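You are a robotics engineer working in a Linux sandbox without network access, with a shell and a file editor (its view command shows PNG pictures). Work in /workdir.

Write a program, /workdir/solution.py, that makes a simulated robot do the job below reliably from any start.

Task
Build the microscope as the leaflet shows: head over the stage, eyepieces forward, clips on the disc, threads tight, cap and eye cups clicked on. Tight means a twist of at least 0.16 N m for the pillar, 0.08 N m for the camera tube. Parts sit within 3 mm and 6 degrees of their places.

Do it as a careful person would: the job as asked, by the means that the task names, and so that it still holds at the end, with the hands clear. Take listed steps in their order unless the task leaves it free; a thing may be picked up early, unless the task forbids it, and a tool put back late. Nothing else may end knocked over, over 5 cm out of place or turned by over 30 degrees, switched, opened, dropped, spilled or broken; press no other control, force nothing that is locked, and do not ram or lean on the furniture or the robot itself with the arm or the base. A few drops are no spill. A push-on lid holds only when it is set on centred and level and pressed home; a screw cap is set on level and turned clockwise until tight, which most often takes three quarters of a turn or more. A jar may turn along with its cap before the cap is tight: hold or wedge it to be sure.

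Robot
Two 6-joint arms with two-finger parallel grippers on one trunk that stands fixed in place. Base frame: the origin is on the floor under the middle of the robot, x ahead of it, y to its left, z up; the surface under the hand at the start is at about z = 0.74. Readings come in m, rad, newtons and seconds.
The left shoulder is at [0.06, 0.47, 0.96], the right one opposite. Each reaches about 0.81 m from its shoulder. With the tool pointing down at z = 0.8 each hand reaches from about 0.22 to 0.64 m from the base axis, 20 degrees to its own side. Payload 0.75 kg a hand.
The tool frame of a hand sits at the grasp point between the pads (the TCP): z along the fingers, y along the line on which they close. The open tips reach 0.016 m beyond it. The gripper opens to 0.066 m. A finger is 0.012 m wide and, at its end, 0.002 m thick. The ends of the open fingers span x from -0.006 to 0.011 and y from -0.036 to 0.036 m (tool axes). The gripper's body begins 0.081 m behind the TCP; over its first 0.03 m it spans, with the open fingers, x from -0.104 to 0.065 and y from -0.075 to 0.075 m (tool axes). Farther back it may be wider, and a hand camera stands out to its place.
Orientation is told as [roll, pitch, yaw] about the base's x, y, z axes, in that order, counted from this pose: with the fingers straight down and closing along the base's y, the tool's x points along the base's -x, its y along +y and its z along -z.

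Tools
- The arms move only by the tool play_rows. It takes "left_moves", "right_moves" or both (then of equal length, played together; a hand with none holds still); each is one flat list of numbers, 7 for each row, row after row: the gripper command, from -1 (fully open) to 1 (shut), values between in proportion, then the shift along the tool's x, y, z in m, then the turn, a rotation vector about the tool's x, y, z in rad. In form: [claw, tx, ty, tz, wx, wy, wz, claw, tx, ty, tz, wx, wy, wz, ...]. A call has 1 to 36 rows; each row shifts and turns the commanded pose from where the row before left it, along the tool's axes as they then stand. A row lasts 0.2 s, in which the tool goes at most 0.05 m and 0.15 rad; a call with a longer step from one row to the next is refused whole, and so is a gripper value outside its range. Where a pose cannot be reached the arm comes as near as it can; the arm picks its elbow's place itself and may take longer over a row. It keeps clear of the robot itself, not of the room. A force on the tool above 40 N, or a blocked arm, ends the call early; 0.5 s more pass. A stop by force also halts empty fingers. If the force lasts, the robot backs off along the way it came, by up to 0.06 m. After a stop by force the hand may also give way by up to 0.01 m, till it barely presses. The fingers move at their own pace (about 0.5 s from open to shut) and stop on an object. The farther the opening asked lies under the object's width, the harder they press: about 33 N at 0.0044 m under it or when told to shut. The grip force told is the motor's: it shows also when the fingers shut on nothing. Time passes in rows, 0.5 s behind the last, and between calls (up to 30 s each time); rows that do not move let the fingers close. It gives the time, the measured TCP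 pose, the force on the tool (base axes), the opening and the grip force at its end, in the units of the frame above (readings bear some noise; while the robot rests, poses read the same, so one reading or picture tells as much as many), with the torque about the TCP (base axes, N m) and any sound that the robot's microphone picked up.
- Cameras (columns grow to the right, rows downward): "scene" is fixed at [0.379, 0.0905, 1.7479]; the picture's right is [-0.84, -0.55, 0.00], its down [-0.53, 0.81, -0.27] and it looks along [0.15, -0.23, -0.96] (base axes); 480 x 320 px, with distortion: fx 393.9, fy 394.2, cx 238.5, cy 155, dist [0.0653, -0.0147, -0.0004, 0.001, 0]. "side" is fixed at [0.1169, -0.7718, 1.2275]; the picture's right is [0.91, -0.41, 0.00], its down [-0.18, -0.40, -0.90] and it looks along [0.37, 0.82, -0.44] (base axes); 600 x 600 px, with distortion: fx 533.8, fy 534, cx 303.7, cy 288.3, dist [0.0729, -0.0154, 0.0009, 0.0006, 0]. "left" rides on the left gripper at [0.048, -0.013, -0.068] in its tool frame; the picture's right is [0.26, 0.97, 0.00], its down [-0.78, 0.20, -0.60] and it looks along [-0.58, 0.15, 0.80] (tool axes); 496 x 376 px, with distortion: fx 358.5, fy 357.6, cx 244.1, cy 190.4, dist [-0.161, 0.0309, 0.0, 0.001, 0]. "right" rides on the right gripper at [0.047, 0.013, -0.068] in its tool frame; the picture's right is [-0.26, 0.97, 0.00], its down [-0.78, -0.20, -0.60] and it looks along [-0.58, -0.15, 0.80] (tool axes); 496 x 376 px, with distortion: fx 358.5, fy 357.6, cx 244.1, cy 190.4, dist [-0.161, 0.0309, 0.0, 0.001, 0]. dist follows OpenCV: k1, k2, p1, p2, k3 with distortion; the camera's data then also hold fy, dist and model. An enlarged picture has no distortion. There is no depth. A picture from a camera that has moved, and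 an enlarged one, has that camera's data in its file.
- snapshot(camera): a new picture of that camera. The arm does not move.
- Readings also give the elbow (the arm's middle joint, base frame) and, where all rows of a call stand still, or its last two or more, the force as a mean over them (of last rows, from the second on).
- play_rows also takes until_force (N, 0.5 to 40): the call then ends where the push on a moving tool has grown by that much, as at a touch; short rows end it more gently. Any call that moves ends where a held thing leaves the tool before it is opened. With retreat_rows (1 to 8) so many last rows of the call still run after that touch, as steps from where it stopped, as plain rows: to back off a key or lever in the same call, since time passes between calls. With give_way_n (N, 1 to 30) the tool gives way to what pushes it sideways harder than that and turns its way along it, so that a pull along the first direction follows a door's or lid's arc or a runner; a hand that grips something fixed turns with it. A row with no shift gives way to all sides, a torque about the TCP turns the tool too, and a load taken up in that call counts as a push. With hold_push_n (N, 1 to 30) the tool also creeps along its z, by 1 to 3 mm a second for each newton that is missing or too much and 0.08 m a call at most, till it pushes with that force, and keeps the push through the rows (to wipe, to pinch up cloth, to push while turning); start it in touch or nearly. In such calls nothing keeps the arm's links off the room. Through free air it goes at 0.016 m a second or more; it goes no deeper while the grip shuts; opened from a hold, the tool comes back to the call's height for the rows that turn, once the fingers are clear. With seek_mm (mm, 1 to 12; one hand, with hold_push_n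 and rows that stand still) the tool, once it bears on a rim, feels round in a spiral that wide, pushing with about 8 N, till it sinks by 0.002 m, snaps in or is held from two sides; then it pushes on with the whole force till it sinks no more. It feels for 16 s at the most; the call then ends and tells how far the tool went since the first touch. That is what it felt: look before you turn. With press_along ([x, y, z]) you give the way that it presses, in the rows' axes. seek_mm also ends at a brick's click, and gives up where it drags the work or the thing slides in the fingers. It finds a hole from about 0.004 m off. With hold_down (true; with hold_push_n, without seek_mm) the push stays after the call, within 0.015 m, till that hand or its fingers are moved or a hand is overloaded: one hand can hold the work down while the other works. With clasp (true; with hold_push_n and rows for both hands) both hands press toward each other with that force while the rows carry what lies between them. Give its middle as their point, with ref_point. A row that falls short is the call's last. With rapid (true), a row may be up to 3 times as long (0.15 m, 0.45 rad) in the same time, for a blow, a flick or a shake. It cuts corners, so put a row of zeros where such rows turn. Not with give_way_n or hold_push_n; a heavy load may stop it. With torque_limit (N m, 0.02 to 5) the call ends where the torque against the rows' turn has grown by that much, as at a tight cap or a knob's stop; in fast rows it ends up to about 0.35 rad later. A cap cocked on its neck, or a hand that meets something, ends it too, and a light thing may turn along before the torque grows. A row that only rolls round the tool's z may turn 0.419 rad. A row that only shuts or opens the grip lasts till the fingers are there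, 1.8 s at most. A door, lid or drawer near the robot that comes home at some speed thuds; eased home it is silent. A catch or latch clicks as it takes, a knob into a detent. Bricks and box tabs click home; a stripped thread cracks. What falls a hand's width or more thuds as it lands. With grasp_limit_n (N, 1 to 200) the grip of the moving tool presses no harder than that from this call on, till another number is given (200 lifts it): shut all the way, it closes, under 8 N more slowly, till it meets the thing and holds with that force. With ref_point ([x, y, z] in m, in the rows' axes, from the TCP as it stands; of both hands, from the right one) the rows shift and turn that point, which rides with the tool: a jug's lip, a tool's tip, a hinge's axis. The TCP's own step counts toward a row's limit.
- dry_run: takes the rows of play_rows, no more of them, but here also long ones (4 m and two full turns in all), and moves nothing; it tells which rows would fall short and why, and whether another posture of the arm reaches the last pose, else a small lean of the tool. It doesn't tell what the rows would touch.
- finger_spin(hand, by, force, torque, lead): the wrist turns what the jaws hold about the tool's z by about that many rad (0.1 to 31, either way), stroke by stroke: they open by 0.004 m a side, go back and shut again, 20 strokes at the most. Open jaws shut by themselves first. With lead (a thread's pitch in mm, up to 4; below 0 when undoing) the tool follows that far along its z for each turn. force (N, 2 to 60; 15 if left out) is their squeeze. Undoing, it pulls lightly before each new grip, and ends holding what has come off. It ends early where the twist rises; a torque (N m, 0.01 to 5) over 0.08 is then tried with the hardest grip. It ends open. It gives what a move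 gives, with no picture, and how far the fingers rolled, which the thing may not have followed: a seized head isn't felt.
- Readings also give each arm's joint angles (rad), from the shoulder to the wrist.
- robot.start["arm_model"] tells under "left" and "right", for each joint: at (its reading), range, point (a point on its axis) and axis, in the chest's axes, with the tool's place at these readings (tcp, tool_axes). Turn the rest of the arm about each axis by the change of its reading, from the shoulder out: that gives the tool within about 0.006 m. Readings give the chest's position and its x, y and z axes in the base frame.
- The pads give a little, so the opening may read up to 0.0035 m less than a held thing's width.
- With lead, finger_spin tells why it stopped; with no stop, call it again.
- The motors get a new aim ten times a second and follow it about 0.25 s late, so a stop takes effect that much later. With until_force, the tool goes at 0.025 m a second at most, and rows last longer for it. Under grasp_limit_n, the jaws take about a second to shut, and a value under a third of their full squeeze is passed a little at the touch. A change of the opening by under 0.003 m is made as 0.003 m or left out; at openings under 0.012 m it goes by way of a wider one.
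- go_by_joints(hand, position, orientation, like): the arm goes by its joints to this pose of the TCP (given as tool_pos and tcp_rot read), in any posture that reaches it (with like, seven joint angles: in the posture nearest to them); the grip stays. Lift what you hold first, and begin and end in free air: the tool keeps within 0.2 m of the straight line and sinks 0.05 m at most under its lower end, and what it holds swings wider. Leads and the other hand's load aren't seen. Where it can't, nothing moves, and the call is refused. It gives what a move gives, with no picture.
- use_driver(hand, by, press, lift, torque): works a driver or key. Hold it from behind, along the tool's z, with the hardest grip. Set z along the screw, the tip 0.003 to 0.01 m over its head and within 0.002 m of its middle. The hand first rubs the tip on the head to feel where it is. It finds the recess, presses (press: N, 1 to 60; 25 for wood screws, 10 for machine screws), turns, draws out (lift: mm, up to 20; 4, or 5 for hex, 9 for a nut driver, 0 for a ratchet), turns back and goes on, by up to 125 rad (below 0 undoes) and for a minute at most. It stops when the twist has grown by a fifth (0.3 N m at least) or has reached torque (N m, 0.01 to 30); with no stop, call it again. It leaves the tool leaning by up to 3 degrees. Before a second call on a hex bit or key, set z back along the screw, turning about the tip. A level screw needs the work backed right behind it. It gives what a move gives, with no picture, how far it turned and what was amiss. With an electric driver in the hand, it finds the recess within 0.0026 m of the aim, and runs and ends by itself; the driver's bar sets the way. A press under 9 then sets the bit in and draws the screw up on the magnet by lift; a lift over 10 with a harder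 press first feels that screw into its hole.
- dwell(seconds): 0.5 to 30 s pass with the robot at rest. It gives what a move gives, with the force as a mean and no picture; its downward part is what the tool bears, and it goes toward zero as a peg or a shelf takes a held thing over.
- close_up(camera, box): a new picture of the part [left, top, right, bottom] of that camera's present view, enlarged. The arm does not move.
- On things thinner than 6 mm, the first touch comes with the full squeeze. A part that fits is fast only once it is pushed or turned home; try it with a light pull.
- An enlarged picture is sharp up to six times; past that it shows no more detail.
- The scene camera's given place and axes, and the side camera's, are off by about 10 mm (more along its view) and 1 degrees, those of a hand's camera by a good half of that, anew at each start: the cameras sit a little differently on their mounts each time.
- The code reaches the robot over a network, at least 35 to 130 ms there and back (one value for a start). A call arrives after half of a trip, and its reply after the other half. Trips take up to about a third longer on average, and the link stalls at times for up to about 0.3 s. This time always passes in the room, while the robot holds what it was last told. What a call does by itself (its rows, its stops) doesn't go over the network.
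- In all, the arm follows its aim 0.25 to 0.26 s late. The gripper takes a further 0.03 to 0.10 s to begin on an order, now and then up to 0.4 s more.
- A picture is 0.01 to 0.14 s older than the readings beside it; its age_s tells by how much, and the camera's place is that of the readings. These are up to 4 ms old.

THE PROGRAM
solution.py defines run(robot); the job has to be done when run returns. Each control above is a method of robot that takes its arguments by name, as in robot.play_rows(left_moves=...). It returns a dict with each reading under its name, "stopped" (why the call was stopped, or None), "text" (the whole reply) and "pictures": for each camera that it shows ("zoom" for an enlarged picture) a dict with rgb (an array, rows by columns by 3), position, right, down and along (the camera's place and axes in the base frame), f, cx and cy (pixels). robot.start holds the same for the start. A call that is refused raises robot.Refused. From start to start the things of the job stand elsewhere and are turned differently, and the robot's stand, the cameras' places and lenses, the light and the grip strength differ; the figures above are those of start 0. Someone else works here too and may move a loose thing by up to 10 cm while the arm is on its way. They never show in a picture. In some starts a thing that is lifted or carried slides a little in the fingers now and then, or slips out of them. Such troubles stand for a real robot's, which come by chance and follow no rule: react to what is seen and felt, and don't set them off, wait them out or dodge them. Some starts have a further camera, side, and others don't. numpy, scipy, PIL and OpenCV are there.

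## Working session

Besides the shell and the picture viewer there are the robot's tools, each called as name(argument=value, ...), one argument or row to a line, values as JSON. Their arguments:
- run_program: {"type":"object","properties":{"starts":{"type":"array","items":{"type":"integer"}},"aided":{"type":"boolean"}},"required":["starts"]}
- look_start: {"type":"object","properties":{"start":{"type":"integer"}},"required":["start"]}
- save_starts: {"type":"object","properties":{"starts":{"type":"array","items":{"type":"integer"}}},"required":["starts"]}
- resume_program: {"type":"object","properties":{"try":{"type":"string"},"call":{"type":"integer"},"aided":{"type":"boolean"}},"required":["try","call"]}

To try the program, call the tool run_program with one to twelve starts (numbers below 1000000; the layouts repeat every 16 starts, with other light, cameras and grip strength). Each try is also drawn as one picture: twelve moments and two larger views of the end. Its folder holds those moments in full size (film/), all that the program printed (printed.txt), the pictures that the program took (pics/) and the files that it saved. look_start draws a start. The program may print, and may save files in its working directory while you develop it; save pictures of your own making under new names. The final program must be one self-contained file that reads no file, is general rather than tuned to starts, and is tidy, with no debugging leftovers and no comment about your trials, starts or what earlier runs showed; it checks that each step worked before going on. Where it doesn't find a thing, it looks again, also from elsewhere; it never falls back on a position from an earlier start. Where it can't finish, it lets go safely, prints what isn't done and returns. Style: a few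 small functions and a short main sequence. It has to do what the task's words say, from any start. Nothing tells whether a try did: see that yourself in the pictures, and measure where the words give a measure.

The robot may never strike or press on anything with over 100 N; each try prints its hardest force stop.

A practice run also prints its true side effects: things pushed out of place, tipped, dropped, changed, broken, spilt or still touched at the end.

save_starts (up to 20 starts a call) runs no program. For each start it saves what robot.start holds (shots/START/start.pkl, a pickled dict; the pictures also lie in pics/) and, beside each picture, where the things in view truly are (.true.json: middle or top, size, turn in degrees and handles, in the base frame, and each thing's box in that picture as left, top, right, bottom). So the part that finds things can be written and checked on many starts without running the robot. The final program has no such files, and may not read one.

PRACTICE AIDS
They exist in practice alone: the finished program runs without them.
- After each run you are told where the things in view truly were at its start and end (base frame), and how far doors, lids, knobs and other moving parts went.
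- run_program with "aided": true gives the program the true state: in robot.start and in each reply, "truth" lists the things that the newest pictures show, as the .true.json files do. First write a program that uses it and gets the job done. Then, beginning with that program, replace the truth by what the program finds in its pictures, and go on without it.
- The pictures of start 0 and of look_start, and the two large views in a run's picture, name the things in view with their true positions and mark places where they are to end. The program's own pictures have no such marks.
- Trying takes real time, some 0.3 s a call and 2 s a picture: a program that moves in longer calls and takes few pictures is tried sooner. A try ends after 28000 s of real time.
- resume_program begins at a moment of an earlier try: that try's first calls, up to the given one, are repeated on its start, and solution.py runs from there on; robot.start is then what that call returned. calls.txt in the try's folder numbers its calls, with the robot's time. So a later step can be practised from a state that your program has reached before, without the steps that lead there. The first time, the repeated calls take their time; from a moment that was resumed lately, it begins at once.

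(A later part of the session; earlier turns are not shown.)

```bash
cd /workdir; cat dev/vis.py; cat dev/geo.py; cat dev/params.json
```

```text
import cv2
class Mesh:
    """Quads and their edges, joined from lofted solids (sizes in mm)."""
    def __init__(s,*solids):
        s.v,s.f,s.e,s.side,s.tone=[],[],[],[],[]
        nv=nf=0
        for rings,tone in solids:
            K,N,_=rings.shape
            k,n=np.meshgrid(np.arange(K),np.arange(N),indexing='ij')
            vid=lambda a,b:(a%K)*N+b%N
            s.v.append(rings.reshape(-1,3)/1000)
            s.f.append(nv+np.stack([vid(k,n),vid(k,n+1),vid(k+1,n+1),vid(k+1,n)],-1).reshape(-1,4))
            s.e.append(nv+np.r_[np.stack([vid(k,n),vid(k,n+1)],-1).reshape(-1,2),np.stack([vid(k,n),vid(k+1,n)],-1).reshape(-1,2)])
            s.side.append(nf+np.r_[np.stack([vid(k,n),vid(k-1,n)],-1).reshape(-1,2),np.stack([vid(k,n),vid(k,n-1)],-1).reshape(-1,2)])
            s.tone.append(np.repeat(np.broadcast_to(tone,K),N))
            nv+=K*N; nf+=K*N
        s.v,s.f,s.e,s.side,s.tone=map(np.concatenate,(s.v,s.f,s.e,s.side,s.tone))
        q=s.v[s.f]; n=np.cross(q[:,2]-q[:,0],q[:,3]-q[:,1])
        s.n=n/(np.linalg.norm(n,axis=1,keepdims=True)+1e-18)
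        keep=(np.linalg.norm(s.v[s.e[:,0]]-s.v[s.e[:,1]],axis=1)>1e-5)
        s.e,s.side=s.e[keep],s.side[keep]
        a,b=s.side.T
        s.crease=((s.n[a]*s.n[b]).sum(1)<0.85)|(s.tone[a]!=s.tone[b])
def put(rings,at): return rings@at[:3,:3].T+at[:3,3]
def lathe(profile,tone,at=np.eye(4),n=40):
    r,z=np.array(profile,float).T; a=np.arange(n)*2*np.pi/n
    return put(np.stack([np.outer(r,np.cos(a)),np.outer(r,np.sin(a)),np.outer(z,np.ones(n))],-1),at),tone
def slab(x0,x1,y,z0,z1,corner,bevel,tone,at=np.eye(4)):
    a=(np.arange(4)[:,None]*90+np.linspace(0,90,6)).ravel()*np.pi/180
    mid=np.repeat([[x1-corner,y-corner],[x0+corner,y-corner],[x0+corner,corner-y],[x1-corner,corner-y]],6,0)
    arc=np.c_[np.cos(a),np.sin(a)]
    ring=lambda r,z:np.c_[mid+r*arc,np.full(24,z)]
    hub=lambda z:np.tile([(x0+x1)/2,0,z],(24,1))
    rings=[hub(z0),ring(corner-bevel,z0),ring(corner,z0+bevel),ring(corner,z1-bevel),ring(corner-bevel,z1),hub(z1)]
    return put(np.array(rings),at),tone
class View:
    def __init__(s,p):
        s.T=frame(p['position'],Rot.from_matrix(np.array([p['right'],p['down'],p['along']]).T).as_matrix())
        s.f=p['f']; s.c=np.array([p['cx'],p['cy']]); s.rgb=p['rgb']; s.h,s.w=s.rgb.shape[:2]
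        s.im=cv2.GaussianBlur(np.sqrt(s.rgb.astype(np.float32)+6)*16,(0,0),0.7)
    def px(s,X): return s.c+s.f*X[...,:2]/np.maximum(X[...,2:],1e-4)
def hidden(X,scene):
    """Depth and tone of the nearest face on the rays through the camera-frame points X."""
    u=X[:,:2]/X[:,2:]; depth=np.full(len(X),9.); tone=np.full(len(X),-1.)
    for m,T in scene:
        V=put(m.v,T); n=m.n@T[:3,:3].T; d=(n*V[m.f[:,0]]).sum(1)
        ok=(d<0)&(V[m.f,2].min(1)>0.004)
        q=(V[:,:2]/np.maximum(V[:,2:],1e-4))[m.f[ok]]; n,d,t=n[ok],d[ok],m.tone[ok]
        if not len(q): continue
        lo,hi=q.min(1),q.max(1)
        near=np.flatnonzero(((u>=lo.min(0))&(u<=hi.max(0))).all(1)); w=u[near]
        i,j=np.nonzero((w[:,:1]>=lo[:,0])&(w[:,:1]<=hi[:,0])&(w[:,1:]>=lo[:,1])&(w[:,1:]<=hi[:,1])); i=near[i]
        a=q[j]-u[i,None]; b=np.roll(a,-1,1)
        ins=(a[...,0]*b[...,1]-a[...,1]*b[...,0]<=1e-14).all(1); i,j=i[ins],j[ins]
        z=d[j]/(n[j,0]*u[i,0]+n[j,1]*u[i,1]+n[j,2])
        np.minimum.at(depth,i,z); first=z<=depth[i]; tone[i[first]]=t[j[first]]
    return depth,tone
def outline(view,m,T,scene,count=400):
    """Visible edge points of a mesh: place in the mesh, direction, and the tones on both sides."""
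    V=put(m.v,T); front=((m.n@T[:3,:3].T)*V[m.f[:,0]]).sum(1)<0
    a,b=front[m.side].T
    k=np.flatnonzero(((a!=b)|(a&b&m.crease))&(V[m.e,2].min(1)>0.01))
    uv=view.px(V[m.e[k]])
    k=k[((uv.max(1)>0)&(uv.min(1)<[view.w,view.h])).all(1)]
    if not len(k): return None
    uv=view.px(V[m.e[k]]); L=np.cumsum(np.linalg.norm(uv[:,1]-uv[:,0],axis=1))
    s=np.arange(0.5,L[-1],max(2.5,L[-1]/count/2)); i=np.searchsorted(L,s)
    t=((L[i]-s)/np.diff(np.r_[0,L])[i])[:,None]; k=k[i]
    P=m.v[m.e[k,0]]*t+m.v[m.e[k,1]]*(1-t); D=m.v[m.e[k,1]]-m.v[m.e[k,0]]
    D/=np.linalg.norm(D,axis=1,keepdims=True)
    X=put(P,T); uv,n=normals(view,P,D,T)
    ok=((uv>3)&(uv<[view.w-4,view.h-4])).all(1)
    P,D,X,n,k,t=P[ok],D[ok],X[ok],n[ok],k[ok],t[ok]
    step=np.c_[n,np.zeros(len(n))]*X[:,2:]/view.f
    z,tone=hidden(np.r_[X-0.6*step,X+0.6*step],scene); z=z.reshape(2,-1); tone=tone.reshape(2,-1)
    ok=(z.max(0)>X[:,2]-0.0006)&(z.min(0)>X[:,2]-0.004)&((tone[0]!=tone[1])|(abs(z[0]-z[1])>0.002)|m.crease[k]&(abs(z-X[:,2]).max(0)<0.002))
    return dict(P=P[ok],D=D[ok],tone=tone[:,ok],k=k[ok],t=t[ok])
def normals(view,P,D,T):
    uv=view.px(put(P,T)); d=view.px(put(P+1e-4*D,T))-uv
    return uv,d[:,::-1]*[-1,1]/(np.linalg.norm(d,axis=1,keepdims=True)+1e-12)
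def profiles(view,uv,n,reach):
    s=np.arange(-reach-1,reach+1.01,0.5); t=n[:,::-1]*[-1,1]; g=0
    for o in(-1.5,0,1.5):
        m=(uv[:,None]+s[:,None]*n[:,None]+o*t[:,None]).astype(np.float32)
        g=g+cv2.remap(view.im,m,None,cv2.INTER_LINEAR,borderMode=cv2.BORDER_REPLICATE)/3
    return s[1:-1],g[:,2:]-g[:,:-2]
def match(view,uv,n,tone,reach):
    """Offset along n to the best nearby picture edge, and that edge's weight."""
    s,g=profiles(view,uv,n,int(np.ceil(reach)))
    e=np.linalg.norm(g,axis=2)/1.73
    t=np.where(tone<0,0.5,tone); sure=(abs(t[1]-t[0])>0.3)&(t.min(0)<0.2)
    e[sure]*=g[sure].sum(2)*(t[1]-t[0])[sure,None]>0
    mid=e[:,1:-1]; peak=(mid>=e[:,:-2])&(mid>e[:,2:])
    sc=peak*np.sqrt(mid)*np.exp(-0.5*(s[1:-1]/(0.6*reach))**2)
    j=sc.argmax(1)+1; i=np.arange(len(j))
    a,b,c=e[i,j-1],e[i,j],e[i,j+1]
    off=s[j]+0.25*(a-c)/np.minimum(a-2*b+c,-1e-6)
    return np.clip(off,-reach-1,reach+1),(sc.max(1)>0)*b*b/(b*b+16)
def move(T,d): return T@frame(d[:3],rv(d[3:]))
def rows_of(view,P,n,T):
    X=put(P,T)
    g=(np.c_[n,-(n*X[:,:2]).sum(1)/X[:,2]]*view.f/X[:,2:])@T[:3,:3]
    return np.c_[g,np.cross(P,g)]
def fit(view,m,T,sig,others=(),reaches=(8,6,4,3,2,2,1.5,1.5)):
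    T0=T; W=1/np.array(sig)**2
    for it,reach in enumerate(reaches):
        if it%2==0: o=outline(view,m,T,[(m,T),*others])
        if o is None or len(o['P'])<10: return T,0,None
        uv,n=normals(view,o['P'],o['D'],T); off,w0=match(view,uv,n,o['tone'],reach)
        A=rows_of(view,o['P'],n,T); D=inv(T0)@T; x0=np.r_[D[:3,3],Rot.from_matrix(D[:3,:3]).as_rotvec()]; d=np.zeros(6)
        for _ in range(5):
            w=w0/(1+((off-A@d)/(0.3*reach))**2)**2*0.3
            H=A.T@(A*w[:,None])+np.diag(W); d=np.linalg.solve(H,A.T@(w*off)-W*x0)
        T=move(T,d)
    return T,np.mean(w0*np.exp(-(off-A@d)**2/2)),H
def shift(view,m,T,span,others=()):
    """Slides the outline over the picture and returns the pose of the best overlay."""
    o=outline(view,m,T,[(m,T),*others],200)
    uv,n=normals(view,o['P'],o['D'],T)
    im=cv2.GaussianBlur(view.im,(0,0),1.0).mean(2)
    G=np.stack([cv2.Sobel(im,-1,1,0),cv2.Sobel(im,-1,0,1)],-1)/8
    mag=np.linalg.norm(G,axis=2,keepdims=True); G=np.pad(G/(mag+2.0),((span,span),(span,span),(0,0)))
    t=np.where(o['tone']<0,0.5,o['tone']); dt=t[1]-t[0]; sure=(abs(dt)>0.3)&(t.min(0)<0.2)
    S=0
    for (u,v),nn,d,su in zip(np.rint(uv).astype(int),n.astype(np.float32),dt,sure):
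        c=G[v:v+2*span+1,u:u+2*span+1]@nn
        S=S+(np.maximum(c*np.sign(d),0)**3*2 if su else abs(c)**3)
    v,u=np.unravel_index(S.argmax(),S.shape)
    c=uv.mean(0); a=np.r_[(c-view.c)/view.f,1]; b=np.r_[(c+[u-span,v-span]-view.c)/view.f,1]
    return frame(R=rv(np.cross(a,b)/np.linalg.norm(a)/np.linalg.norm(b)))@T,S.max()/len(uv)
# parametrised shapes: name -> (function, start values)
BLACK,GREY,RED,STEEL,WHITE=0.05,0.15,0.35,0.6,0.9
def at(x=0,y=0,z=0,turn=(0,0,0)): return frame((x,y,z),rv(np.radians(turn)))
def rod(r,z0,z1,b=0.3): return [(0,z0),(r-b,z0),(r,z0+b),(r,z1-b),(r-b,z1),(0,z1)]
G={}
def reg(**kw):
    def d(f): G[f.__name__]=(f,kw); return f
    return d
@reg(h=20,z0=0,c=16,b=1.5,rx=-25,r0=29,r1=33,rh=23,by=52,br=8,bh=30,hole=3,hc=1.5,sx=75,pr=20,ph=24,sr=5,L=105,W=75,sh=39)
def base(p): return Mesh(slab(-p.L,p.L,p.W,p.z0,p.h,p.c,p.b,WHITE),
    lathe([(p.r0,p.h),(p.r1,p.h),(p.r1,p.rh),(p.r0+1,p.rh),(p.r0,p.rh-1)],BLACK,at(p.rx),64),
    *[lathe([(p.hole,p.h),(p.br,p.h),(p.br,p.bh),(p.hole+p.hc,p.bh),(p.hole,p.bh-p.hc)],STEEL,at(p.rx,y),24) for y in(p.by,-p.by)],
    lathe([(0,p.h),(p.pr,p.h),(p.pr,p.ph),(0,p.ph)],WHITE,at(p.sx)),lathe([(0,p.ph),(p.sr,p.ph),(p.sr,p.sh-1),(p.sr-1,p.sh),(0,p.sh)],STEEL,at(p.sx),24))
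@reg(r=28,h=8.5,b=0.6)
def disc(p): return Mesh(lathe(rod(p.r,0,p.h,p.b),WHITE,n=64))
@reg(r=19,h=14,ri=12,c=2)
def collar(p): return Mesh(lathe([(p.ri+p.c,0),(p.r,0),(p.r,p.h),(p.ri+p.c,p.h),(p.ri,p.h-p.c),(p.ri,p.c)],BLACK))
@reg(r=13,h=16,h1=13,r1=10)
def cap(p): return Mesh(lathe([(0,0),(p.r,0),(p.r,p.h1),(p.r1,p.h),(0,p.h)],BLACK))
@reg(r0=16,r=18,h0=8,h=17,ri=13,rc=15,hc=14)
def cup(p): return Mesh(lathe([(p.ri,0),(p.r0,0),(p.r0,p.h0),(p.r,p.h0+1),(p.r,p.h),(p.rc,p.h),(p.ri,p.hc)],BLACK))
@reg(r=15,h=44,ri=12,c=1.5)
def tube(p): return Mesh(lathe([(p.ri,0),(p.r,0),(p.r,p.h),(p.ri+p.c,p.h),(p.ri,p.h-p.c)],STEEL))
@reg(rn=11,hn=18,r=20,h=50,c=2,rd=9)
def camera(p): return Mesh(lathe([(0,0),(p.rn,0),(p.rn,p.hn),(p.r,p.hn),(p.r,p.h-p.c),(p.r-p.c,p.h),(p.rd,p.h),(0,p.h)],[BLACK,BLACK,RED,RED,RED,RED,BLACK,BLACK]))
@reg(r=23,h=17)
def cradle(p): return Mesh(lathe([(12,0),(p.r,0),(p.r,p.h),(12,p.h)],GREY))
@reg(r=34,h=8)
def foot(p): return Mesh(lathe([(0,0),(p.r,0),(p.r,p.h),(0,p.h)],GREY,n=64))
@reg(r0=14,h0=82,r1=11,h1=167,r2=8,h2=170,r3=6,h=178)
def pillar(p): return Mesh(lathe([(0,0),(p.r0,0),(p.r0,p.h0),(p.r1,p.h0),(p.r1,p.h1),(p.r2,p.h2),(p.r3,p.h2),(p.r3,p.h-1),(p.r3-1,p.h),(0,p.h)],STEEL))
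@reg(rb=11,hb=18,r=14.6,h1=35,rt=12,h=43,rl=9)
def eyepiece(p): return Mesh(lathe([(0,0),(p.rb,0),(p.rb,p.hb),(p.r,p.hb),(p.r,p.h1),(p.rt,p.h1),(p.rt,p.h-1),(p.rt-1,p.h),(p.rl,p.h),(0,p.h)],[STEEL,STEEL,BLACK,BLACK,BLACK,BLACK,BLACK,BLACK,GREY,GREY]))
@reg(L=104,W=24,h=16,c=3)
def rest(p): return Mesh(slab(-p.W,p.W,p.L,0,p.h,p.c,0.5,GREY))
@reg(rp=2.5,hp=9,r=6.5,h=22,L=37.5,w=4,t=1)
def clip(p): return Mesh(lathe(rod(p.rp,0,p.hp),STEEL,n=16),lathe(rod(p.r,p.hp+p.t,p.h,1),STEEL,n=24),slab(-6,p.L,p.w,p.hp,p.hp+p.t,0.2,0.05,STEEL))
@reg(bx=18,by=18,bh=52,bz=0,bc=5,ri=12,x0=-55,x1=-20,my=17,mz0=0,mz1=46,rx=-101,R=33,Ri=25.5,rh=18,c=2,ny=12,nh=16,kx=-37,kz=26,kr=15,k0=20,k1=36)
def arm(p): return Mesh(
    slab(-p.bx,p.bx,p.by,p.bz,p.bh,p.bc,1,WHITE),lathe([(p.ri,p.bh),(p.ri,p.bh+.1),(0,p.bh+.1),(0,p.bh)],GREY),
    slab(p.x0,p.x1,p.my,p.mz0,p.mz1,2,1,WHITE),slab(p.rx+p.R-3,p.x0,p.ny,0,p.nh,1,0.5,WHITE),
    lathe([(p.Ri,0),(p.R,0),(p.R,p.rh),(p.Ri+p.c,p.rh),(p.Ri,p.rh-p.c)],WHITE,at(p.rx),64),
    *[lathe(rod(p.kr,p.k0,p.k1,1),BLACK,at(p.kx,0,p.kz,(s*90,0,0))) for s in(1,-1)])
@reg(r=24,h0=42,x0=-32,x1=30,y=29,h1=84,c=8,b=2,px=5,pr=15,ph=87,sr=10,sh=96,ex=-45,ey=30,ez=111,a=30,er=15,ei=12,el=24,wr=18,wl=55)
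def head(p):
    s=[lathe(rod(p.r,0,p.h0+1,1),BLACK),slab(p.x0,p.x1,p.y,p.h0,p.h1,p.c,p.b,WHITE),
       lathe([(0,p.h1),(p.pr,p.h1),(p.pr,p.ph),(0,p.ph)],BLACK,at(p.px)),lathe([(0,p.ph),(p.sr,p.ph),(p.sr,p.sh-1),(p.sr-1,p.sh),(0,p.sh)],STEEL,at(p.px))]
    for y in(p.ey,-p.ey):
        E=at(p.ex,y,p.ez,(0,-p.a,0))
        s+=[lathe([(p.ei,-p.el),(p.er,-p.el),(p.er,0),(p.ei+1,0),(p.ei,-1)],BLACK,E),lathe([(0,-p.wl),(p.wr,-p.wl),(p.wr,-p.el-6),(p.er+.3,-p.el),(0,-p.el)],[WHITE,WHITE,WHITE,BLACK,BLACK],E)]
    return Mesh(*s)
@reg(c1=19,d1=19,k1=3,l1=3,m1=16,n1=16,z=16,a0=5.5,b0=5.5,a1=22,b1=22,i0=0,i1=4,o0=2,o1=17,p1=17,j1=4)
def fingers(p,gap=66):
    g=gap/2; S=[]
    for turn in(0,180):
        sec=lambda a,b,i,j,o,q,z:[(a,g+i,z),(a,g+o,z),(-b,g+q,z),(-b,g+j,z)]
        top=sec(p.a0,p.b0,p.i0,p.i0,p.o0,p.o0,p.z); root=sec(p.a1,p.b1,p.i1,p.j1,p.o1,p.p1,p.z-50) if turn==0 else sec(p.c1,p.d1,p.k1,p.l1,p.m1,p.n1,p.z-50)
        S.append((put(np.array([[np.mean(root,0)]*4,root,top,[np.mean(top,0)]*4]),at(turn=(0,0,turn))),BLACK))
    return Mesh(*S)
{"base": {"h": 19.974828621799727, "z0": -0.25587820086605456, "c": 16.823173776530133, "b": 0.12108311087267719, "rx": -27.76417244923183, "r0": 28.10185342285109, "r1": 32.517021383951814, "rh": 22.77291236037666, "by": 53.46584200403517, "br": 7.917948897782819, "bh": 30.15361317158326, "hole": 3.261658201416263, "hc": 1.4633008465477242, "sx": 71.73421869012392, "pr": 18.474862530162426, "ph": 24.257201655169606, "sr": 4.780687862337766, "L": 105, "W": 75, "sh": 39}, "disc": {"r": 27.994963426776607, "h": 7.544404679703624, "b": 0.0197035715351702}, "collar": {"r": 19.02771192397223, "h": 13.115251912086775, "ri": 11.131409110372672, "c": 0.5976141836541511}, "cap": {"r": 12.978109240150703, "h": 15.590948035252646, "h1": 12.54950086059829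, "r1": 10.002682890624905}, "cup": {"r0": 15.97144800414627, "r": 18.011271790175233, "h0": 7.9740881500046195, "h": 16.26363405568104, "ri": 13.399143465174516, "rc": 15.430257859123206, "hc": 14.296414235326369}, "tube": {"r": 14.989863845212934, "h": 42.5527886832221, "ri": 11.738408795000803, "c": 0.029117262098533978}, "camera": {"rn": 11, "hn": 17.899495428301513, "r": 19.994533250713378, "h": 49.75724048675883, "c": 2.0323402785329545, "rd": 9.029621113347222}, "cradle": {"r": 24.011921312270527, "h": 19.246455893165393}, "foot": {"r": 34.037491647872784, "h": 6.304724650961953}, "pillar": {"r0": 13.992074259895716, "h0": 83.17309255559101, "r1": 11.040982363566055, "h1": 167.38872438313734, "r2": 8.776698996308067, "h2": 170.29950013669517, "r3": 5.902279077977779, "h": 178}, "eyepiece": {"rb": 11.565184764333635, "hb": 18.578581565578304, "r": 14.944853111090406, "h1": 34.557675013153556, "rt": 12.026924775143256, "h": 42.50653814350381, "rl": 8.98228436016899}, "rest": {"L": 105.11055709579762, "W": 24.21499309159696, "h": 15.675505095444633, "c": 3.8183828463224483}, "clip": {"rp": 2.5, "hp": 7.295280209151565, "r": 6.439271946901905, "h": 21.316001392228348, "L": 38.0245315030524, "w": 4.566401197635663, "t": 1}, "arm": {"bx": 20.818702910361505, "by": 20.735103428411083, "bh": 51.580765145067225, "bz": 0, "bc": 7.329138421003785, "ri": 11.971571556531998, "x0": -52.919519918122404, "x1": -20.356022947148496, "my": 17.119988428030865, "mz0": 0, "mz1": 45.452913929592725, "rx": -100.29239955465853, "R": 31.854901869821, "Ri": 25.385897399789627, "rh": 17.76430773664647, "c": 2.0090130015991856, "ny": 14.315995628765368, "nh": 17.279345849061045, "kx": -36.4188511274116, "kz": 25.708463971488616, "kr": 15.321030397157328, "k0": 20.873738729177028, "k1": 35.92524209675983},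 "head": {"r": 25.00085622671872, "h0": 46.00722699611882, "x0": -30.801059197754217, "x1": 33.611083017516535, "y": 28.282611743084416, "h1": 84.8731305258262, "c": 9.468605297590926, "b": 0.06616850742317584, "px": -1.1790304880317253, "pr": 14.383373207258286, "ph": 90.37029593200084, "sr": 9.160961161365734, "sh": 99.50665742879299, "ex": -42.57643820291055, "ey": 29.979969747636503, "ez": 111.02899278913992, "a": 29.496259578833275, "er": 14.887252363818803, "ei": 11.903397409652543, "el": 22.09712144250791, "wr": 17.624383748328686, "wl": 54.652115358526196}, "fingers": {"c1": 23.047156730312167, "d1": 14.800047819474617, "k1": 4.975815055834302, "l1": 5.1662272900998705, "m1": 16.0, "n1": 23.81761740557166, "z": 16, "a0": 4.892236185591521, "b0": 4.9982561307252045, "a1": 14.930899182360335, "b1": 23.035175979987372, "i0": 0, "i1": 5.8095291170759635, "o0": 1.6420466790655386, "o1": 23.369594411948306, "p1": 19.479593781238417, "j1": 4.982983296178758}}
```

View /workdir/start0/pics/000_side.png

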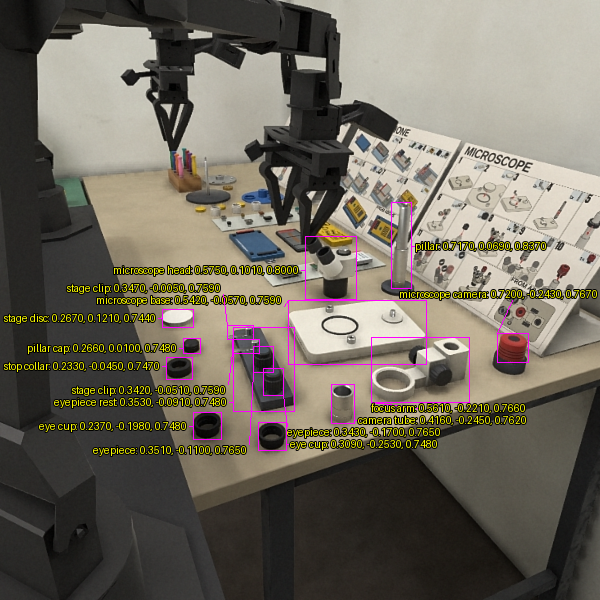

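```bash
cd /workdir; cat dev/ba.py; echo ------; cat dev/err2.py; echo ------; cat dev/fing.py; echo ------; cat dev/expE.py; echo -----; cat dev/expB.py; echo ----; cat dev/truth.py; cat dev/draw.py; cat dev/mont.py
```

```text
import pickle,glob,json,types,sys,os
for f in('kin','vis','draw','geo'): exec(open(f'/workdir/dev/{f}.py').read())
np.set_printoptions(precision=2,suppress=True,linewidth=200)
PF='/workdir/dev/params.json'
PAR={k:dict(v[1]) for k,v in G.items()}
if os.path.exists(PF):
    for k,v in json.load(open(PF)).items(): PAR[k].update({a:b for a,b in v.items() if a in PAR[k]})
def build(k,**ch): return G[k][0](types.SimpleNamespace(**{**PAR[k],**ch}))
NAME={'microscope base':'base','stage disc':'disc','stage clip':'clip','stop collar':'collar','focus arm':'arm','microscope head':'head','eyepiece':'eyepiece','microscope camera':'camera','pillar':'pillar','pillar cap':'cap','eye cup':'cup','camera tube':'tube','eyepiece rest':'rest'}
def true_pose(t):
    k=NAME[t['name']]; yaw=np.radians(t['yaw']+(0 if k=='clip' else 90)); R=rv([0,0,yaw])
    off={'clip':-0.0155,'arm':0.058,'head':0.015}.get(k,0)
    p=np.array(t['centre'])+R@[off,0,0]; p[2]=t['foot_top_z'][0]
    return k,frame(p,R)
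def bodies(truth):
    B=[true_pose(t) for t in truth if t['name'] in NAME]
    for k,T in list(B):
        if k in('camera','pillar'): U=T.copy(); U[2,3]=0.74; B.append(({'camera':'cradle','pillar':'foot'}[k],U))
    return B
------
exec(open('/workdir/dev/ba.py').read())
from scipy.optimize import least_squares
out=pickle.load(open('/workdir/dev/err.pkl','rb'))
for st in out:
    start=pickle.load(open(f'/workdir/runs/006_start{st}/log.pkl','rb'))['start']
    for h in('right','left'):
        ch=Chain(start,h); L=[e for e in out[st] if e['h']==h and e['q']>0.45]
        X=inv(L[0]['Tr'])@L[0]['Cr']
        print(st,h,len(L),'cam in tool spread',np.std([gap(X,inv(e['Tr'])@e['Cr']) for e in L],0)*1000,'ik-joint',np.degrees(np.std([e['qr']-e['qj'] for e in L],0)),np.degrees(np.mean([e['qr']-e['qj'] for e in L],0)))
        def grav(q):
            T,Jm,P=ch.fk(q,True); A=Jm[3:].T; pts=[(P[1]+P[2])/2,(P[2]+P[4])/2,(P[4]+T[:3,3])/2]; ms=[.8,.8,1.0]; first=[1,3,5]
            return np.array([sum(m*np.cross(p-P[j],[0,0,-9.8])@A[j] for p,m,f in zip(pts,ms,first) if j<=f) for j in range(6)])
        for e in L: e['g']=grav(e['qr'])
        def res(x,use,raw=False):
            R=[]
            for e in L:
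                q=e['qr']+x[:6]+use[0]*x[18:24]*e['g']+use[1]*x[24:30]*np.sign(e['qc']-e['qr'])
                C=frame(x[6:9]*use[2],rv(x[9:12]*use[3]))@ch.fk(q)@move(X,x[12:18])
                D=inv(e['U'])@inv(C)@e['TB']; d=np.r_[D[:3,3],Rot.from_matrix(D[:3,:3]).as_rotvec()]
                R.append(d/[.0005,.0005,.0005,.003,.003,.003] if not raw else d*[1e3,1e3,1e3,57,57,57])
            return np.array(R) if raw else np.r_[np.ravel(R),x[:6]/.05,x[6:9]/.03,x[9:12]/.02,x[12:15]/.005,x[15:18]/.01,x[18:24]/.02,x[24:]/.01]
        for use in((0,0,0,0),(0,0,1,0),(1,0,1,0),(1,1,1,0),(1,1,1,1)):
            r=least_squares(res,np.zeros(30),args=(use,),loss='soft_l1'); x=r.x
            print('  ',use,'rms',np.sqrt((res(x,use,True)**2).mean(0)),'off',np.degrees(x[:6]).round(1),'base',(x[6:9]*1000).round(0),np.degrees(x[9:12]).round(1),'cam',(x[12:15]*1000).round(0),np.degrees(x[15:18]).round(1),'g',np.degrees(x[18:24]).round(1),'b',np.degrees(x[24:]).round(2))
------
exec(open('/workdir/dev/ba.py').read())
def undist(p):
    K=np.array([[p['f'],0,p['cx']],[0,p['fy'],p['cy']],[0,0,1]]); N=K.copy(); N[1,1]=p['f']
    return {**p,'rgb':cv2.undistort(p['rgb'],K,np.array(p['dist'],float),None,N)}
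cams=[]
for i in range(16):
    s=pickle.load(open(f'/workdir/shots/{i}/start.pkl','rb'))
    for h in('left','right'):
        v=View(undist(s['pictures'][h])); cams.append(dict(h=h,T0=inv(v.T)@read(s,h),V=[(v,s[h+'_finger_gap']*1000)]))
d=pickle.load(open(glob.glob('/workdir/runs/008*/log.pkl')[0],'rb'))
cams.append(dict(h='left',T0=inv(View(d['pics'][0]['pic']).T)@d['pics'][0]['T'],V=[(View(p['pic']),p['gap']*1000) for p in d['pics'][:4]]))
P=PAR['fingers']; mk=lambda gap,**c:G['fingers'][0](types.SimpleNamespace(**{**P,**c}),gap)
for c in cams:
    v,g=c['V'][0]; best=-1
    for dz in np.arange(-.014,.0141,.002):
        T0=frame((0,0,dz))@c['T0']; U,s=shift(v,mk(g),T0,60)
        if s>best: best=s; c['T']=frame(put(np.array([0,0,.01]),U)-put(np.array([0,0,.01]),T0))@T0
keys=[k for k in P if k not in('z','i0')]; n=len(keys)+6*len(cams)
for reach in(8,8,6,6,6,4,4,4,3,3,3,2,2,2):
    H=np.zeros((n,n)); gr=np.zeros(n); qs=[]
    for i,c in enumerate(cams):
        k0=len(keys)+6*i; T=c['T']
        for v,g in c['V']:
            m=mk(g); o=outline(v,m,T,[(m,T)],500); ok=((o['tone']<0).any(0))&(o['P'][:,2]>-0.028)
            o={k:(a[:,ok] if k=='tone' else a[ok]) for k,a in o.items()}
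            uv,nn=normals(v,o['P'],o['D'],T); off,w=match(v,uv,nn,o['tone'],reach); A=rows_of(v,o['P'],nn,T); qs.append(np.mean((abs(off)<1)&(w>.3)))
            w=w/(1+(off/(.4*reach))**2)**2*.1*(5 if len(c['V'])>1 else 1); Jm=[A]
            for a in keys:
                dd=(mk(g,**{a:P[a]+.01}).v-m.v)/.01; dp=dd[m.e[o['k'],0]]*o['t']+dd[m.e[o['k'],1]]*(1-o['t']); Jm.append((A[:,:3]*dp).sum(1)[:,None])
            Jm=np.hstack(Jm); cols=list(range(k0,k0+6))+list(range(len(keys))); H[np.ix_(cols,cols)]+=Jm.T@(Jm*w[:,None]); gr[cols]+=Jm.T@(w*off)
        W=1/np.array([.005]*3+[.01]*3)**2; D=inv(c['T0'])@T
        H[range(k0,k0+6),range(k0,k0+6)]+=W; gr[k0:k0+6]-=W*np.r_[D[:3,3],Rot.from_matrix(D[:3,:3]).as_rotvec()]
    H[range(len(keys)),range(len(keys))]+=.1
    x=np.linalg.solve(H,gr)
    for a,dx in zip(keys,x): P[a]+=dx
    for i,c in enumerate(cams): c['T']=move(c['T'],x[len(keys)+6*i:][:6])
print(np.round(qs,2)); print(' '.join('%s=%.1f'%kv for kv in P.items()))
for h in('left','right'):
    E=np.array([gap(inv(c['T0']),inv(c['T'])) for c in cams if c['h']==h])*[1e3,1e3,1e3,57,57,57]; print(h,E.mean(0),E.std(0))
json.dump(PAR,open(PF,'w'))
c=cams[-1]
sheet([draw(v,[(mk(g),c['T'])],1) for v,g in c['V'][::2]]+[draw(c['V'][0][0],[(mk(66),c['T'])],1) for c in cams[2:6]],3)
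------
import pickle,cv2
def run(robot):
    st=robot.start; log=[]; pics=[]
    h='right'; ch=Chain(st,h)
    cmd=None
    def step(tag,D,g=1,n=1,**kw):
        nonlocal cmd
        for i in range(n): cmd=cmd@frame(D[:3],rv(D[3:]))
        r=robot.play_rows(right_moves=([g]+list(D))*n+[g,0,0,0,0,0,0]*2,**kw)
        log.append(dict(tag=tag,cmd=cmd.copy(),r={k:v for k,v in r.items() if k not in('pictures','truth')})); return r
    def go(T):
        nonlocal cmd
        cmd=T.copy(); return robot.go_by_joints(hand=h,position=list(T[:3,3]),orientation=list(rpy(T)))
    side=st['pictures']['side']; al=side['along']; hd=np.arctan2(al[1],al[0]); el=np.arcsin(-al[2])
    for roll in(0,np.pi/2,np.pi,-np.pi/2):
        go(tool(side['position']+0.6*al,hd,-el,roll))
        r=step('f',np.zeros(6),-1,3)
        u,v=side['cx'],side['cy']
        for b in((u-55,v-85,u+55,v+25),(u-170,v-300,u+170,v+40)):
            pics.append(dict(T=read(r,h),gap=r['right_finger_gap'],pic=robot.close_up(camera='side',box=[max(0,int(a)) for a in b])['pictures']['zoom']))
    step('f',np.zeros(6),1,3)
    for pos,hd,tilt in(([0.46,-0.08,0.79],0.75,0.1),([0.555,-0.075,0.79],0.3,0.9)):
        go(tool(np.array(pos)+[0,0,0.06],hd,tilt)); go(tool(pos,hd,tilt)); n=0
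        for i in range(40):
            r=step('press',np.r_[cmd[:3,:3].T@[0,0,-0.002],0,0,0]); n+=1
            if r['stopped'] or np.linalg.norm(r['right_mean force'])>30: break
        for i in range(n//2+5): step('back',np.r_[cmd[:3,:3].T@[0,0,0.004],0,0,0])
    go(tool([0.44,-0.155,0.85],0.75,0.0)); go(tool([0.44,-0.155,0.782],0.75,0.0))
    for i in range(16):
        r=step('side',np.r_[cmd[:3,:3].T@[0,0.003,0],0,0,0])
        if r['stopped'] or np.linalg.norm(r['right_mean force'])>25: break
    step('up',np.r_[0,0,-0.03,0,0,0],n=3)
    pickle.dump(dict(start=st,log=log,pics=pics),open('log.pkl','wb'))
-----
import pickle,cv2
def proj(p,X):
    d=np.array(X)-p['position']
    return np.array([p['cx']+p['f']*(d@p['right'])/(d@p['along']),p['cy']+p['f']*(d@p['down'])/(d@p['along'])])
def run(robot):
    st=robot.start; rng=np.random.default_rng(0)
    base=[t for t in st['truth'] if t['name']=='microscope base'][0]; B=np.array(base['centre'])
    log=[]
    park={'left':tool([0.3,0.35,1.05],0,0),'right':tool([0.3,-0.4,1.05],0,0)}
    for h in park: robot.go_by_joints(hand=h,position=list(park[h][:3,3]),orientation=list(rpy(park[h])))
    for h,sy in(('right',-0.47),('left',0.47)):
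        ch=Chain(st,h); n=0
        head0=np.arctan2(B[1]-sy,B[0]-.06)
        while n<16:
            T=tool([0,0,0],head0+rng.uniform(-.9,.9),rng.uniform(-0.15,0.7))
            cam=np.array([0.047,0.013*(1 if h=='right' else -1),-0.068]); al=np.array([-.58,-.15*(1 if h=='right' else -1),.8])
            T[:3,3]=B-T[:3,:3]@(cam+al*rng.uniform(0.2,0.33))
            if T[2,3]<0.87: continue
            q=ch.ik(T,ch.q0)
            if abs(gap(ch.fk(q),T)).max()>1e-4 or q[2]<0.4 or (q<ch.range[:,0]).any() or (q>ch.range[:,1]).any(): continue
            try: robot.go_by_joints(hand=h,position=list(T[:3,3]),orientation=list(rpy(T)),like=list(np.insert(q,2,0)))
            except robot.Refused as e: continue
            r=robot.dwell(seconds=1.0)
            z=robot.close_up(camera=h,box=[0,0,496,376])['pictures']['zoom']
            e=dict(h=h,cmd=T,r={k:v for k,v in r.items() if k not in('pictures','truth')},pic=z)
            if n<2: e['snap']=robot.snapshot(camera=h)['pictures'][h]
            log.append(e); n+=1
        robot.go_by_joints(hand=h,position=list(park[h][:3,3]),orientation=list(rpy(park[h])))
    pickle.dump(dict(start=st,log=log),open('log.pkl','wb'))
----
import json,glob,numpy as np
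def truth(i):
    th={}
    for f in glob.glob(f'/workdir/shots/{i%16}/pics/*.true.json'):
        for t in json.load(open(f))['things']:
            th[(t['name'],tuple(t['centre']))]=t
    return [th[k] for k in sorted(th)]
def draw(view,scene,k=2,gam=0.6,bare=False):
    im=cv2.resize((255*(view.rgb[:,:,::-1]/255.)**gam).astype(np.uint8),None,fx=k,fy=k,interpolation=cv2.INTER_CUBIC)
    for i,(m,T) in enumerate(scene):
        o=outline(view,m,T,scene,700)
        if o is None or bare: continue
        for u,v in (view.px(put(o['P'],T))+0.5)*k-0.5:
            im[int(round(v)),int(round(u))]=[(0,0,255),(0,255,0),(255,0,255),(255,255,0)][i%4]
            if k>=2: im[int(round(v)),int(round(u))+1]=im[int(round(v))+1,int(round(u))]=im[int(round(v)),int(round(u))]
    return im
def sheet(ims,cols,name='a'):
    h=max(i.shape[0] for i in ims); w=max(i.shape[1] for i in ims)
    ims=[np.pad(i,((0,h-i.shape[0]),(0,w-i.shape[1]),(0,0))) for i in ims]
    while len(ims)%cols: ims.append(np.zeros_like(ims[0]))
    cv2.imwrite('/workdir/pics/'+name+'.png',np.vstack([np.hstack(ims[i:i+cols]) for i in range(0,len(ims),cols)]))
import sys,cv2,numpy as np,glob,os
# usage: mont.py out cols width [r] files...
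out=sys.argv[1]; cols=int(sys.argv[2]); w=int(sys.argv[3]); fs=sys.argv[4:]
rot=False; gam=1.0
while fs[0] in('r','g'):
    if fs[0]=='r': rot=True
    if fs[0]=='g': gam=0.55
    fs=fs[1:]
ims=[]
for f in fs:
    im=cv2.imread(f)
    if rot: im=im[::-1,::-1].copy()
    if gam!=1: im=(255*(im/255.)**gam).astype(np.uint8)
    im=cv2.resize(im,(w,int(w*im.shape[0]/im.shape[1])),interpolation=cv2.INTER_AREA if w<im.shape[1] else cv2.INTER_CUBIC)
    cv2.putText(im,os.path.basename(f)[:-4],(3,12),0,0.42,(0,255,255),1)
    ims.append(im)
h=max(i.shape[0] for i in ims)
ims=[np.pad(i,((0,h-i.shape[0]),(0,0),(0,0))) for i in ims]
while len(ims)%cols: ims.append(np.zeros_like(ims[0]))
cv2.imwrite('/workdir/pics/'+out+'.png',np.vstack([np.hstack(ims[i:i+cols]) for i in range(0,len(ims),cols)]))
```

```bash
cd /workdir; cat dev/err1.py; echo -----; cat dev/expC.py; echo ----; cat dev/expD.py; ls shots/0 shots/0/pics; python -c "
import json;d=json.load(open('shots/0/pics/000_scene.true.json'));print(json.dumps(d)[:3000])"
```

```text
exec(open('/workdir/dev/ba.py').read())
PAR['base'].update(z0=0,b=1,rx=-28,sx=72,r0=28.5,c=16)
M={k:build(k) for k in G}
sets=pickle.load(open('/workdir/dev/sets2.pkl','rb'))
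out={}
for st in(4,13):
    d=pickle.load(open(f'/workdir/runs/006_start{st}/log.pkl','rb'))
    B=[s for s in sets if s['run'].endswith(f'start{st}')][0]['B']; TB=[T for k,T in B if k=='base'][0]
    ims=[];out[st]=[]
    for e in d['log']:
        v=View(e['pic']); T=inv(v.T)@TB
        U,s=shift(v,M['base'],T,60)
        for i in range(2): U,q,H=fit(v,M['base'],U,[.02]*3+[.1]*3,reaches=(10,8,6,5,4,3,2,2,1.5,1.5))
        C=TB@inv(U); Tr=read(e['r'],e['h']); Tt=C@inv(v.T)@Tr; g=gap(Tr,Tt)
        ch=Chain(d['start'],e['h']); qr=ch.ik(Tr,np.array(e['r'][e['h']+'_joint angles'])[J]); qt=ch.ik(Tt,qr); qc=ch.ik(e['cmd'],qr)
        print(st,e['h'][0],'q%.2f'%q,(g[:3]*1000).round(1),np.degrees(g[3:]).round(1),'true-read',np.degrees(qt-qr).round(1),'read-cmd',np.degrees(qr-qc).round(1),'q',np.degrees(qr).round(0)) if st==4 else None
        out[st].append(dict(h=e['h'],q=q,C=C,Cr=v.T,qr=qr,qc=qc,Tr=Tr,H=H,U=U,TB=TB,qj=np.array(e['r'][e['h']+'_joint angles'])[J]))
        ims.append(draw(v,[(M['base'],U)],1))
    if st==4: sheet(ims[:4]+ims[16:20],4)
pickle.dump(out,open('/workdir/dev/err.pkl','wb'))
-----
import pickle,cv2
def proj(p,X):
    d=np.array(X)-p['position']; z=d@p['along']
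    x,y=d@p['right']/z,d@p['down']/z; r2=x*x+y*y; k=p.get('dist',np.zeros(5)); s=1+k[0]*r2+k[1]*r2*r2
    return np.array([p['cx']+p['f']*x*s,p['cy']+p['f']*y*s]),z
def run(robot):
    st=robot.start; log=[]
    park={'left':tool([0.22,0.25,1.2],0,0),'right':tool([0.22,-0.3,1.2],0,0)}
    for h in park: r=robot.go_by_joints(hand=h,position=list(park[h][:3,3]),orientation=list(rpy(park[h])))
    T=st['truth']
    c='side'; side=st['pictures'][c]
    for i,t in enumerate(T):
        uv,z=proj(side,t['centre']); h=max(40,0.6*max(t['size'])*side['f']/z)
        try: log.append(dict(cam=c,t=t,pic=robot.close_up(camera=c,box=[int(v) for v in (uv[0]-h,uv[1]-h,uv[0]+h,uv[1]+h)])['pictures']['zoom']))
        except robot.Refused as e: pass
    park={'left':tool([0.2,0.75,1.05],0.7,0),'right':tool([0.2,-0.75,1.05],-0.7,0)}
    for h in park: r=robot.go_by_joints(hand=h,position=list(park[h][:3,3]),orientation=list(rpy(park[h])))
    c='scene'; side=st['pictures'][c]
    log.append(dict(cam=c,t=None,pic=robot.snapshot(camera=c)['pictures'][c]))
    for i,t in enumerate(T):
        uv,z=proj(side,t['centre']); h=max(24,0.65*max(t['size'])*side['f']/z)
        try: log.append(dict(cam=c,t=t,pic=robot.close_up(camera=c,box=[int(v) for v in (uv[0]-1.5*h,uv[1]-h,uv[0]+1.5*h,uv[1]+h)])['pictures']['zoom']))
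        except robot.Refused as e: pass
    pickle.dump(dict(start=st,log=log),open('log.pkl','wb'))
----
import pickle,cv2
def run(robot):
    st=robot.start; log=[]; pics=[]
    h='left'; ch=Chain(st,h)
    cmd=None
    def rec(tag,r):
        log.append(dict(tag=tag,cmd=cmd.copy(),r={k:v for k,v in r.items() if k not in('pictures','truth')})); return r
    def step(tag,D,g=1,n=1,**kw):
        nonlocal cmd
        rows=[g]+list(D)
        for i in range(n): cmd=cmd@frame(D[:3],rv(D[3:]))
        return rec(tag,robot.play_rows(left_moves=rows*n+[g,0,0,0,0,0,0]*2,**kw))
    # finger pictures
    cmd=tool([0.28,0.36,0.82],0,0)
    robot.go_by_joints(hand=h,position=list(cmd[:3,3]),orientation=list(rpy(cmd)))
    for g in(-1,-0.5,0,0.5,1):
        r=step('f',np.zeros(6),g,3)
        pics.append(dict(g=g,gap=r['left_finger_gap'],T=read(r,h),pic=robot.close_up(camera=h,box=[0,0,496,376])['pictures']['zoom']))
        side=st['pictures']['side']; d=cmd[:3,3]+[0,0,0.03]-side['position']; z=d@side['along']; u=side['cx']+side['f']*(d@side['right'])/z; v=side['cy']+side['f']*(d@side['down'])/z
        try: pics[-1]['side']=robot.close_up(camera='side',box=[int(a) for a in(u-110,v-140,u+110,v+80)])['pictures']['zoom']
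        except robot.Refused as e: print(e)
    for pos,tilt in(([0.28,0.36,0.775],0),([0.30,0.25,0.775],0.7),([0.33,0.30,0.775],0.2)):
        cmd=tool(pos,-0.6,tilt)
        robot.go_by_joints(hand=h,position=[pos[0],pos[1],0.83],orientation=list(rpy(cmd)))
        robot.go_by_joints(hand=h,position=list(cmd[:3,3]),orientation=list(rpy(cmd)))
        n=0
        for i in range(22):
            r=step('press',np.r_[cmd[:3,:3].T@[0,0,-0.004],0,0,0]); n+=1
            if r['stopped']: break
        for i in range(n//2+2): step('back',np.r_[cmd[:3,:3].T@[0,0,0.008],0,0,0])
    pickle.dump(dict(start=st,log=log,pics=pics),open('log.pkl','wb'))
shots/0:
pics
start.pkl

shots/0/pics:
000_left.json
000_left.png
000_left.true.json
000_right.json
000_right.png
000_right.true.json
000_scene.json
000_scene.png
000_scene.true.json
000_side.json
000_side.png
000_side.true.json
{"time_s": 0.0, "things": [{"name": "microscope base", "centre": [0.542, -0.057, 0.759], "size": [0.15, 0.21, 0.039], "yaw": -98.0, "tilt": 0, "foot_top_z": [0.74, 0.779], "box": [170, 134, 265, 226]}, {"name": "stage disc", "centre": [0.267, 0.121, 0.744], "size": [0.056, 0.056, 0.009], "yaw": -103.0, "tilt": 0, "foot_top_z": [0.74, 0.749], "box": [260, 291, 277, 314]}, {"name": "stage clip", "centre": [0.347, -0.005, 0.759], "size": [0.044, 0.013, 0.022], "yaw": 173.0, "tilt": 0, "foot_top_z": [0.748, 0.77], "box": [263, 231, 279, 245]}, {"name": "stage clip", "centre": [0.342, -0.051, 0.759], "size": [0.044, 0.013, 0.022], "yaw": 173.0, "tilt": 0, "foot_top_z": [0.748, 0.77], "box": [275, 216, 291, 231]}, {"name": "stop collar", "centre": [0.233, -0.045, 0.747], "size": [0.038, 0.038, 0.014], "yaw": -81.0, "tilt": 0, "foot_top_z": [0.74, 0.754], "box": [311, 242, 322, 252]}, {"name": "focus arm", "centre":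 [0.561, -0.221, 0.766], "size": [0.072, 0.152, 0.052], "yaw": -92.0, "tilt": 0, "foot_top_z": [0.74, 0.792], "box": [219, 100, 272, 147]}, {"name": "microscope head", "centre": [0.575, 0.101, 0.8], "size": [0.096, 0.09, 0.119], "yaw": -93.0, "tilt": 0, "foot_top_z": [0.74, 0.859], "box": [146, 201, 191, 246]}, {"name": "eyepiece", "centre": [0.351, -0.11, 0.765], "size": [0.03, 0.03, 0.043], "yaw": -97.0, "tilt": 0, "foot_top_z": [0.744, 0.787], "box": [286, 195, 300, 207]}, {"name": "eyepiece", "centre": [0.343, -0.17, 0.765], "size": [0.03, 0.03, 0.043], "yaw": -97.0, "tilt": 0, "foot_top_z": [0.744, 0.787], "box": [301, 177, 314, 190]}, {"name": "microscope camera", "centre": [0.72, -0.243, 0.767], "size": [0.04, 0.04, 0.05], "yaw": -67.0, "tilt": 0, "foot_top_z": [0.742, 0.792], "box": [193, 75, 209, 94]}, {"name": "pillar", "centre": [0.717, 0.069, 0.837], "size": [0.028, 0.028, 0.178], "yaw": -96.0, "tilt": 0, "foot_top_z": [0.748, 0.926], "box": [110, 163, 139, 188]}, {"name": "pillar cap", "centre": [0.266, 0.01, 0.748], "size": [0.026, 0.026, 0.016], "yaw": -94.0, "tilt": 0, "foot_top_z": [0.74, 0.756], "box": [290, 257, 301, 268]}, {"name": "eye cup", "centre": [0.237, -0.198, 0.748], "size": [0.036, 0.036, 0.017], "yaw": -116.0, "tilt": 0, "foot_top_z": [0.74, 0.757], "box": [341, 191, 356, 205]}, {"name": "eye cup", "centre": [0.309, -0.253, 0.748], "size": [0.036, 0.036, 0.017], "yaw": -84.0, "tilt": 0, "foot_top_z": [0.74, 0.757], "box": [326, 158, 341, 172]}, {"name": "camera tube", "centre": [0.416, -0.245, 0.762], "size": [0.03, 0.03, 0.044], "yaw": -88.0, "tilt": 0, "foot_top_z": [0.74, 0.784], "box": [291, 137, 305, 153]}, {"name": "eyepiece rest", "centre": [0.353, -0.091, 0.748], "size": [0.208, 0.048, 0.016], "yaw": -97.0, "tilt": 0, "foot_top_z":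 [0.74, 0.756], "box": [254, 172, 319, 245]}]}
```

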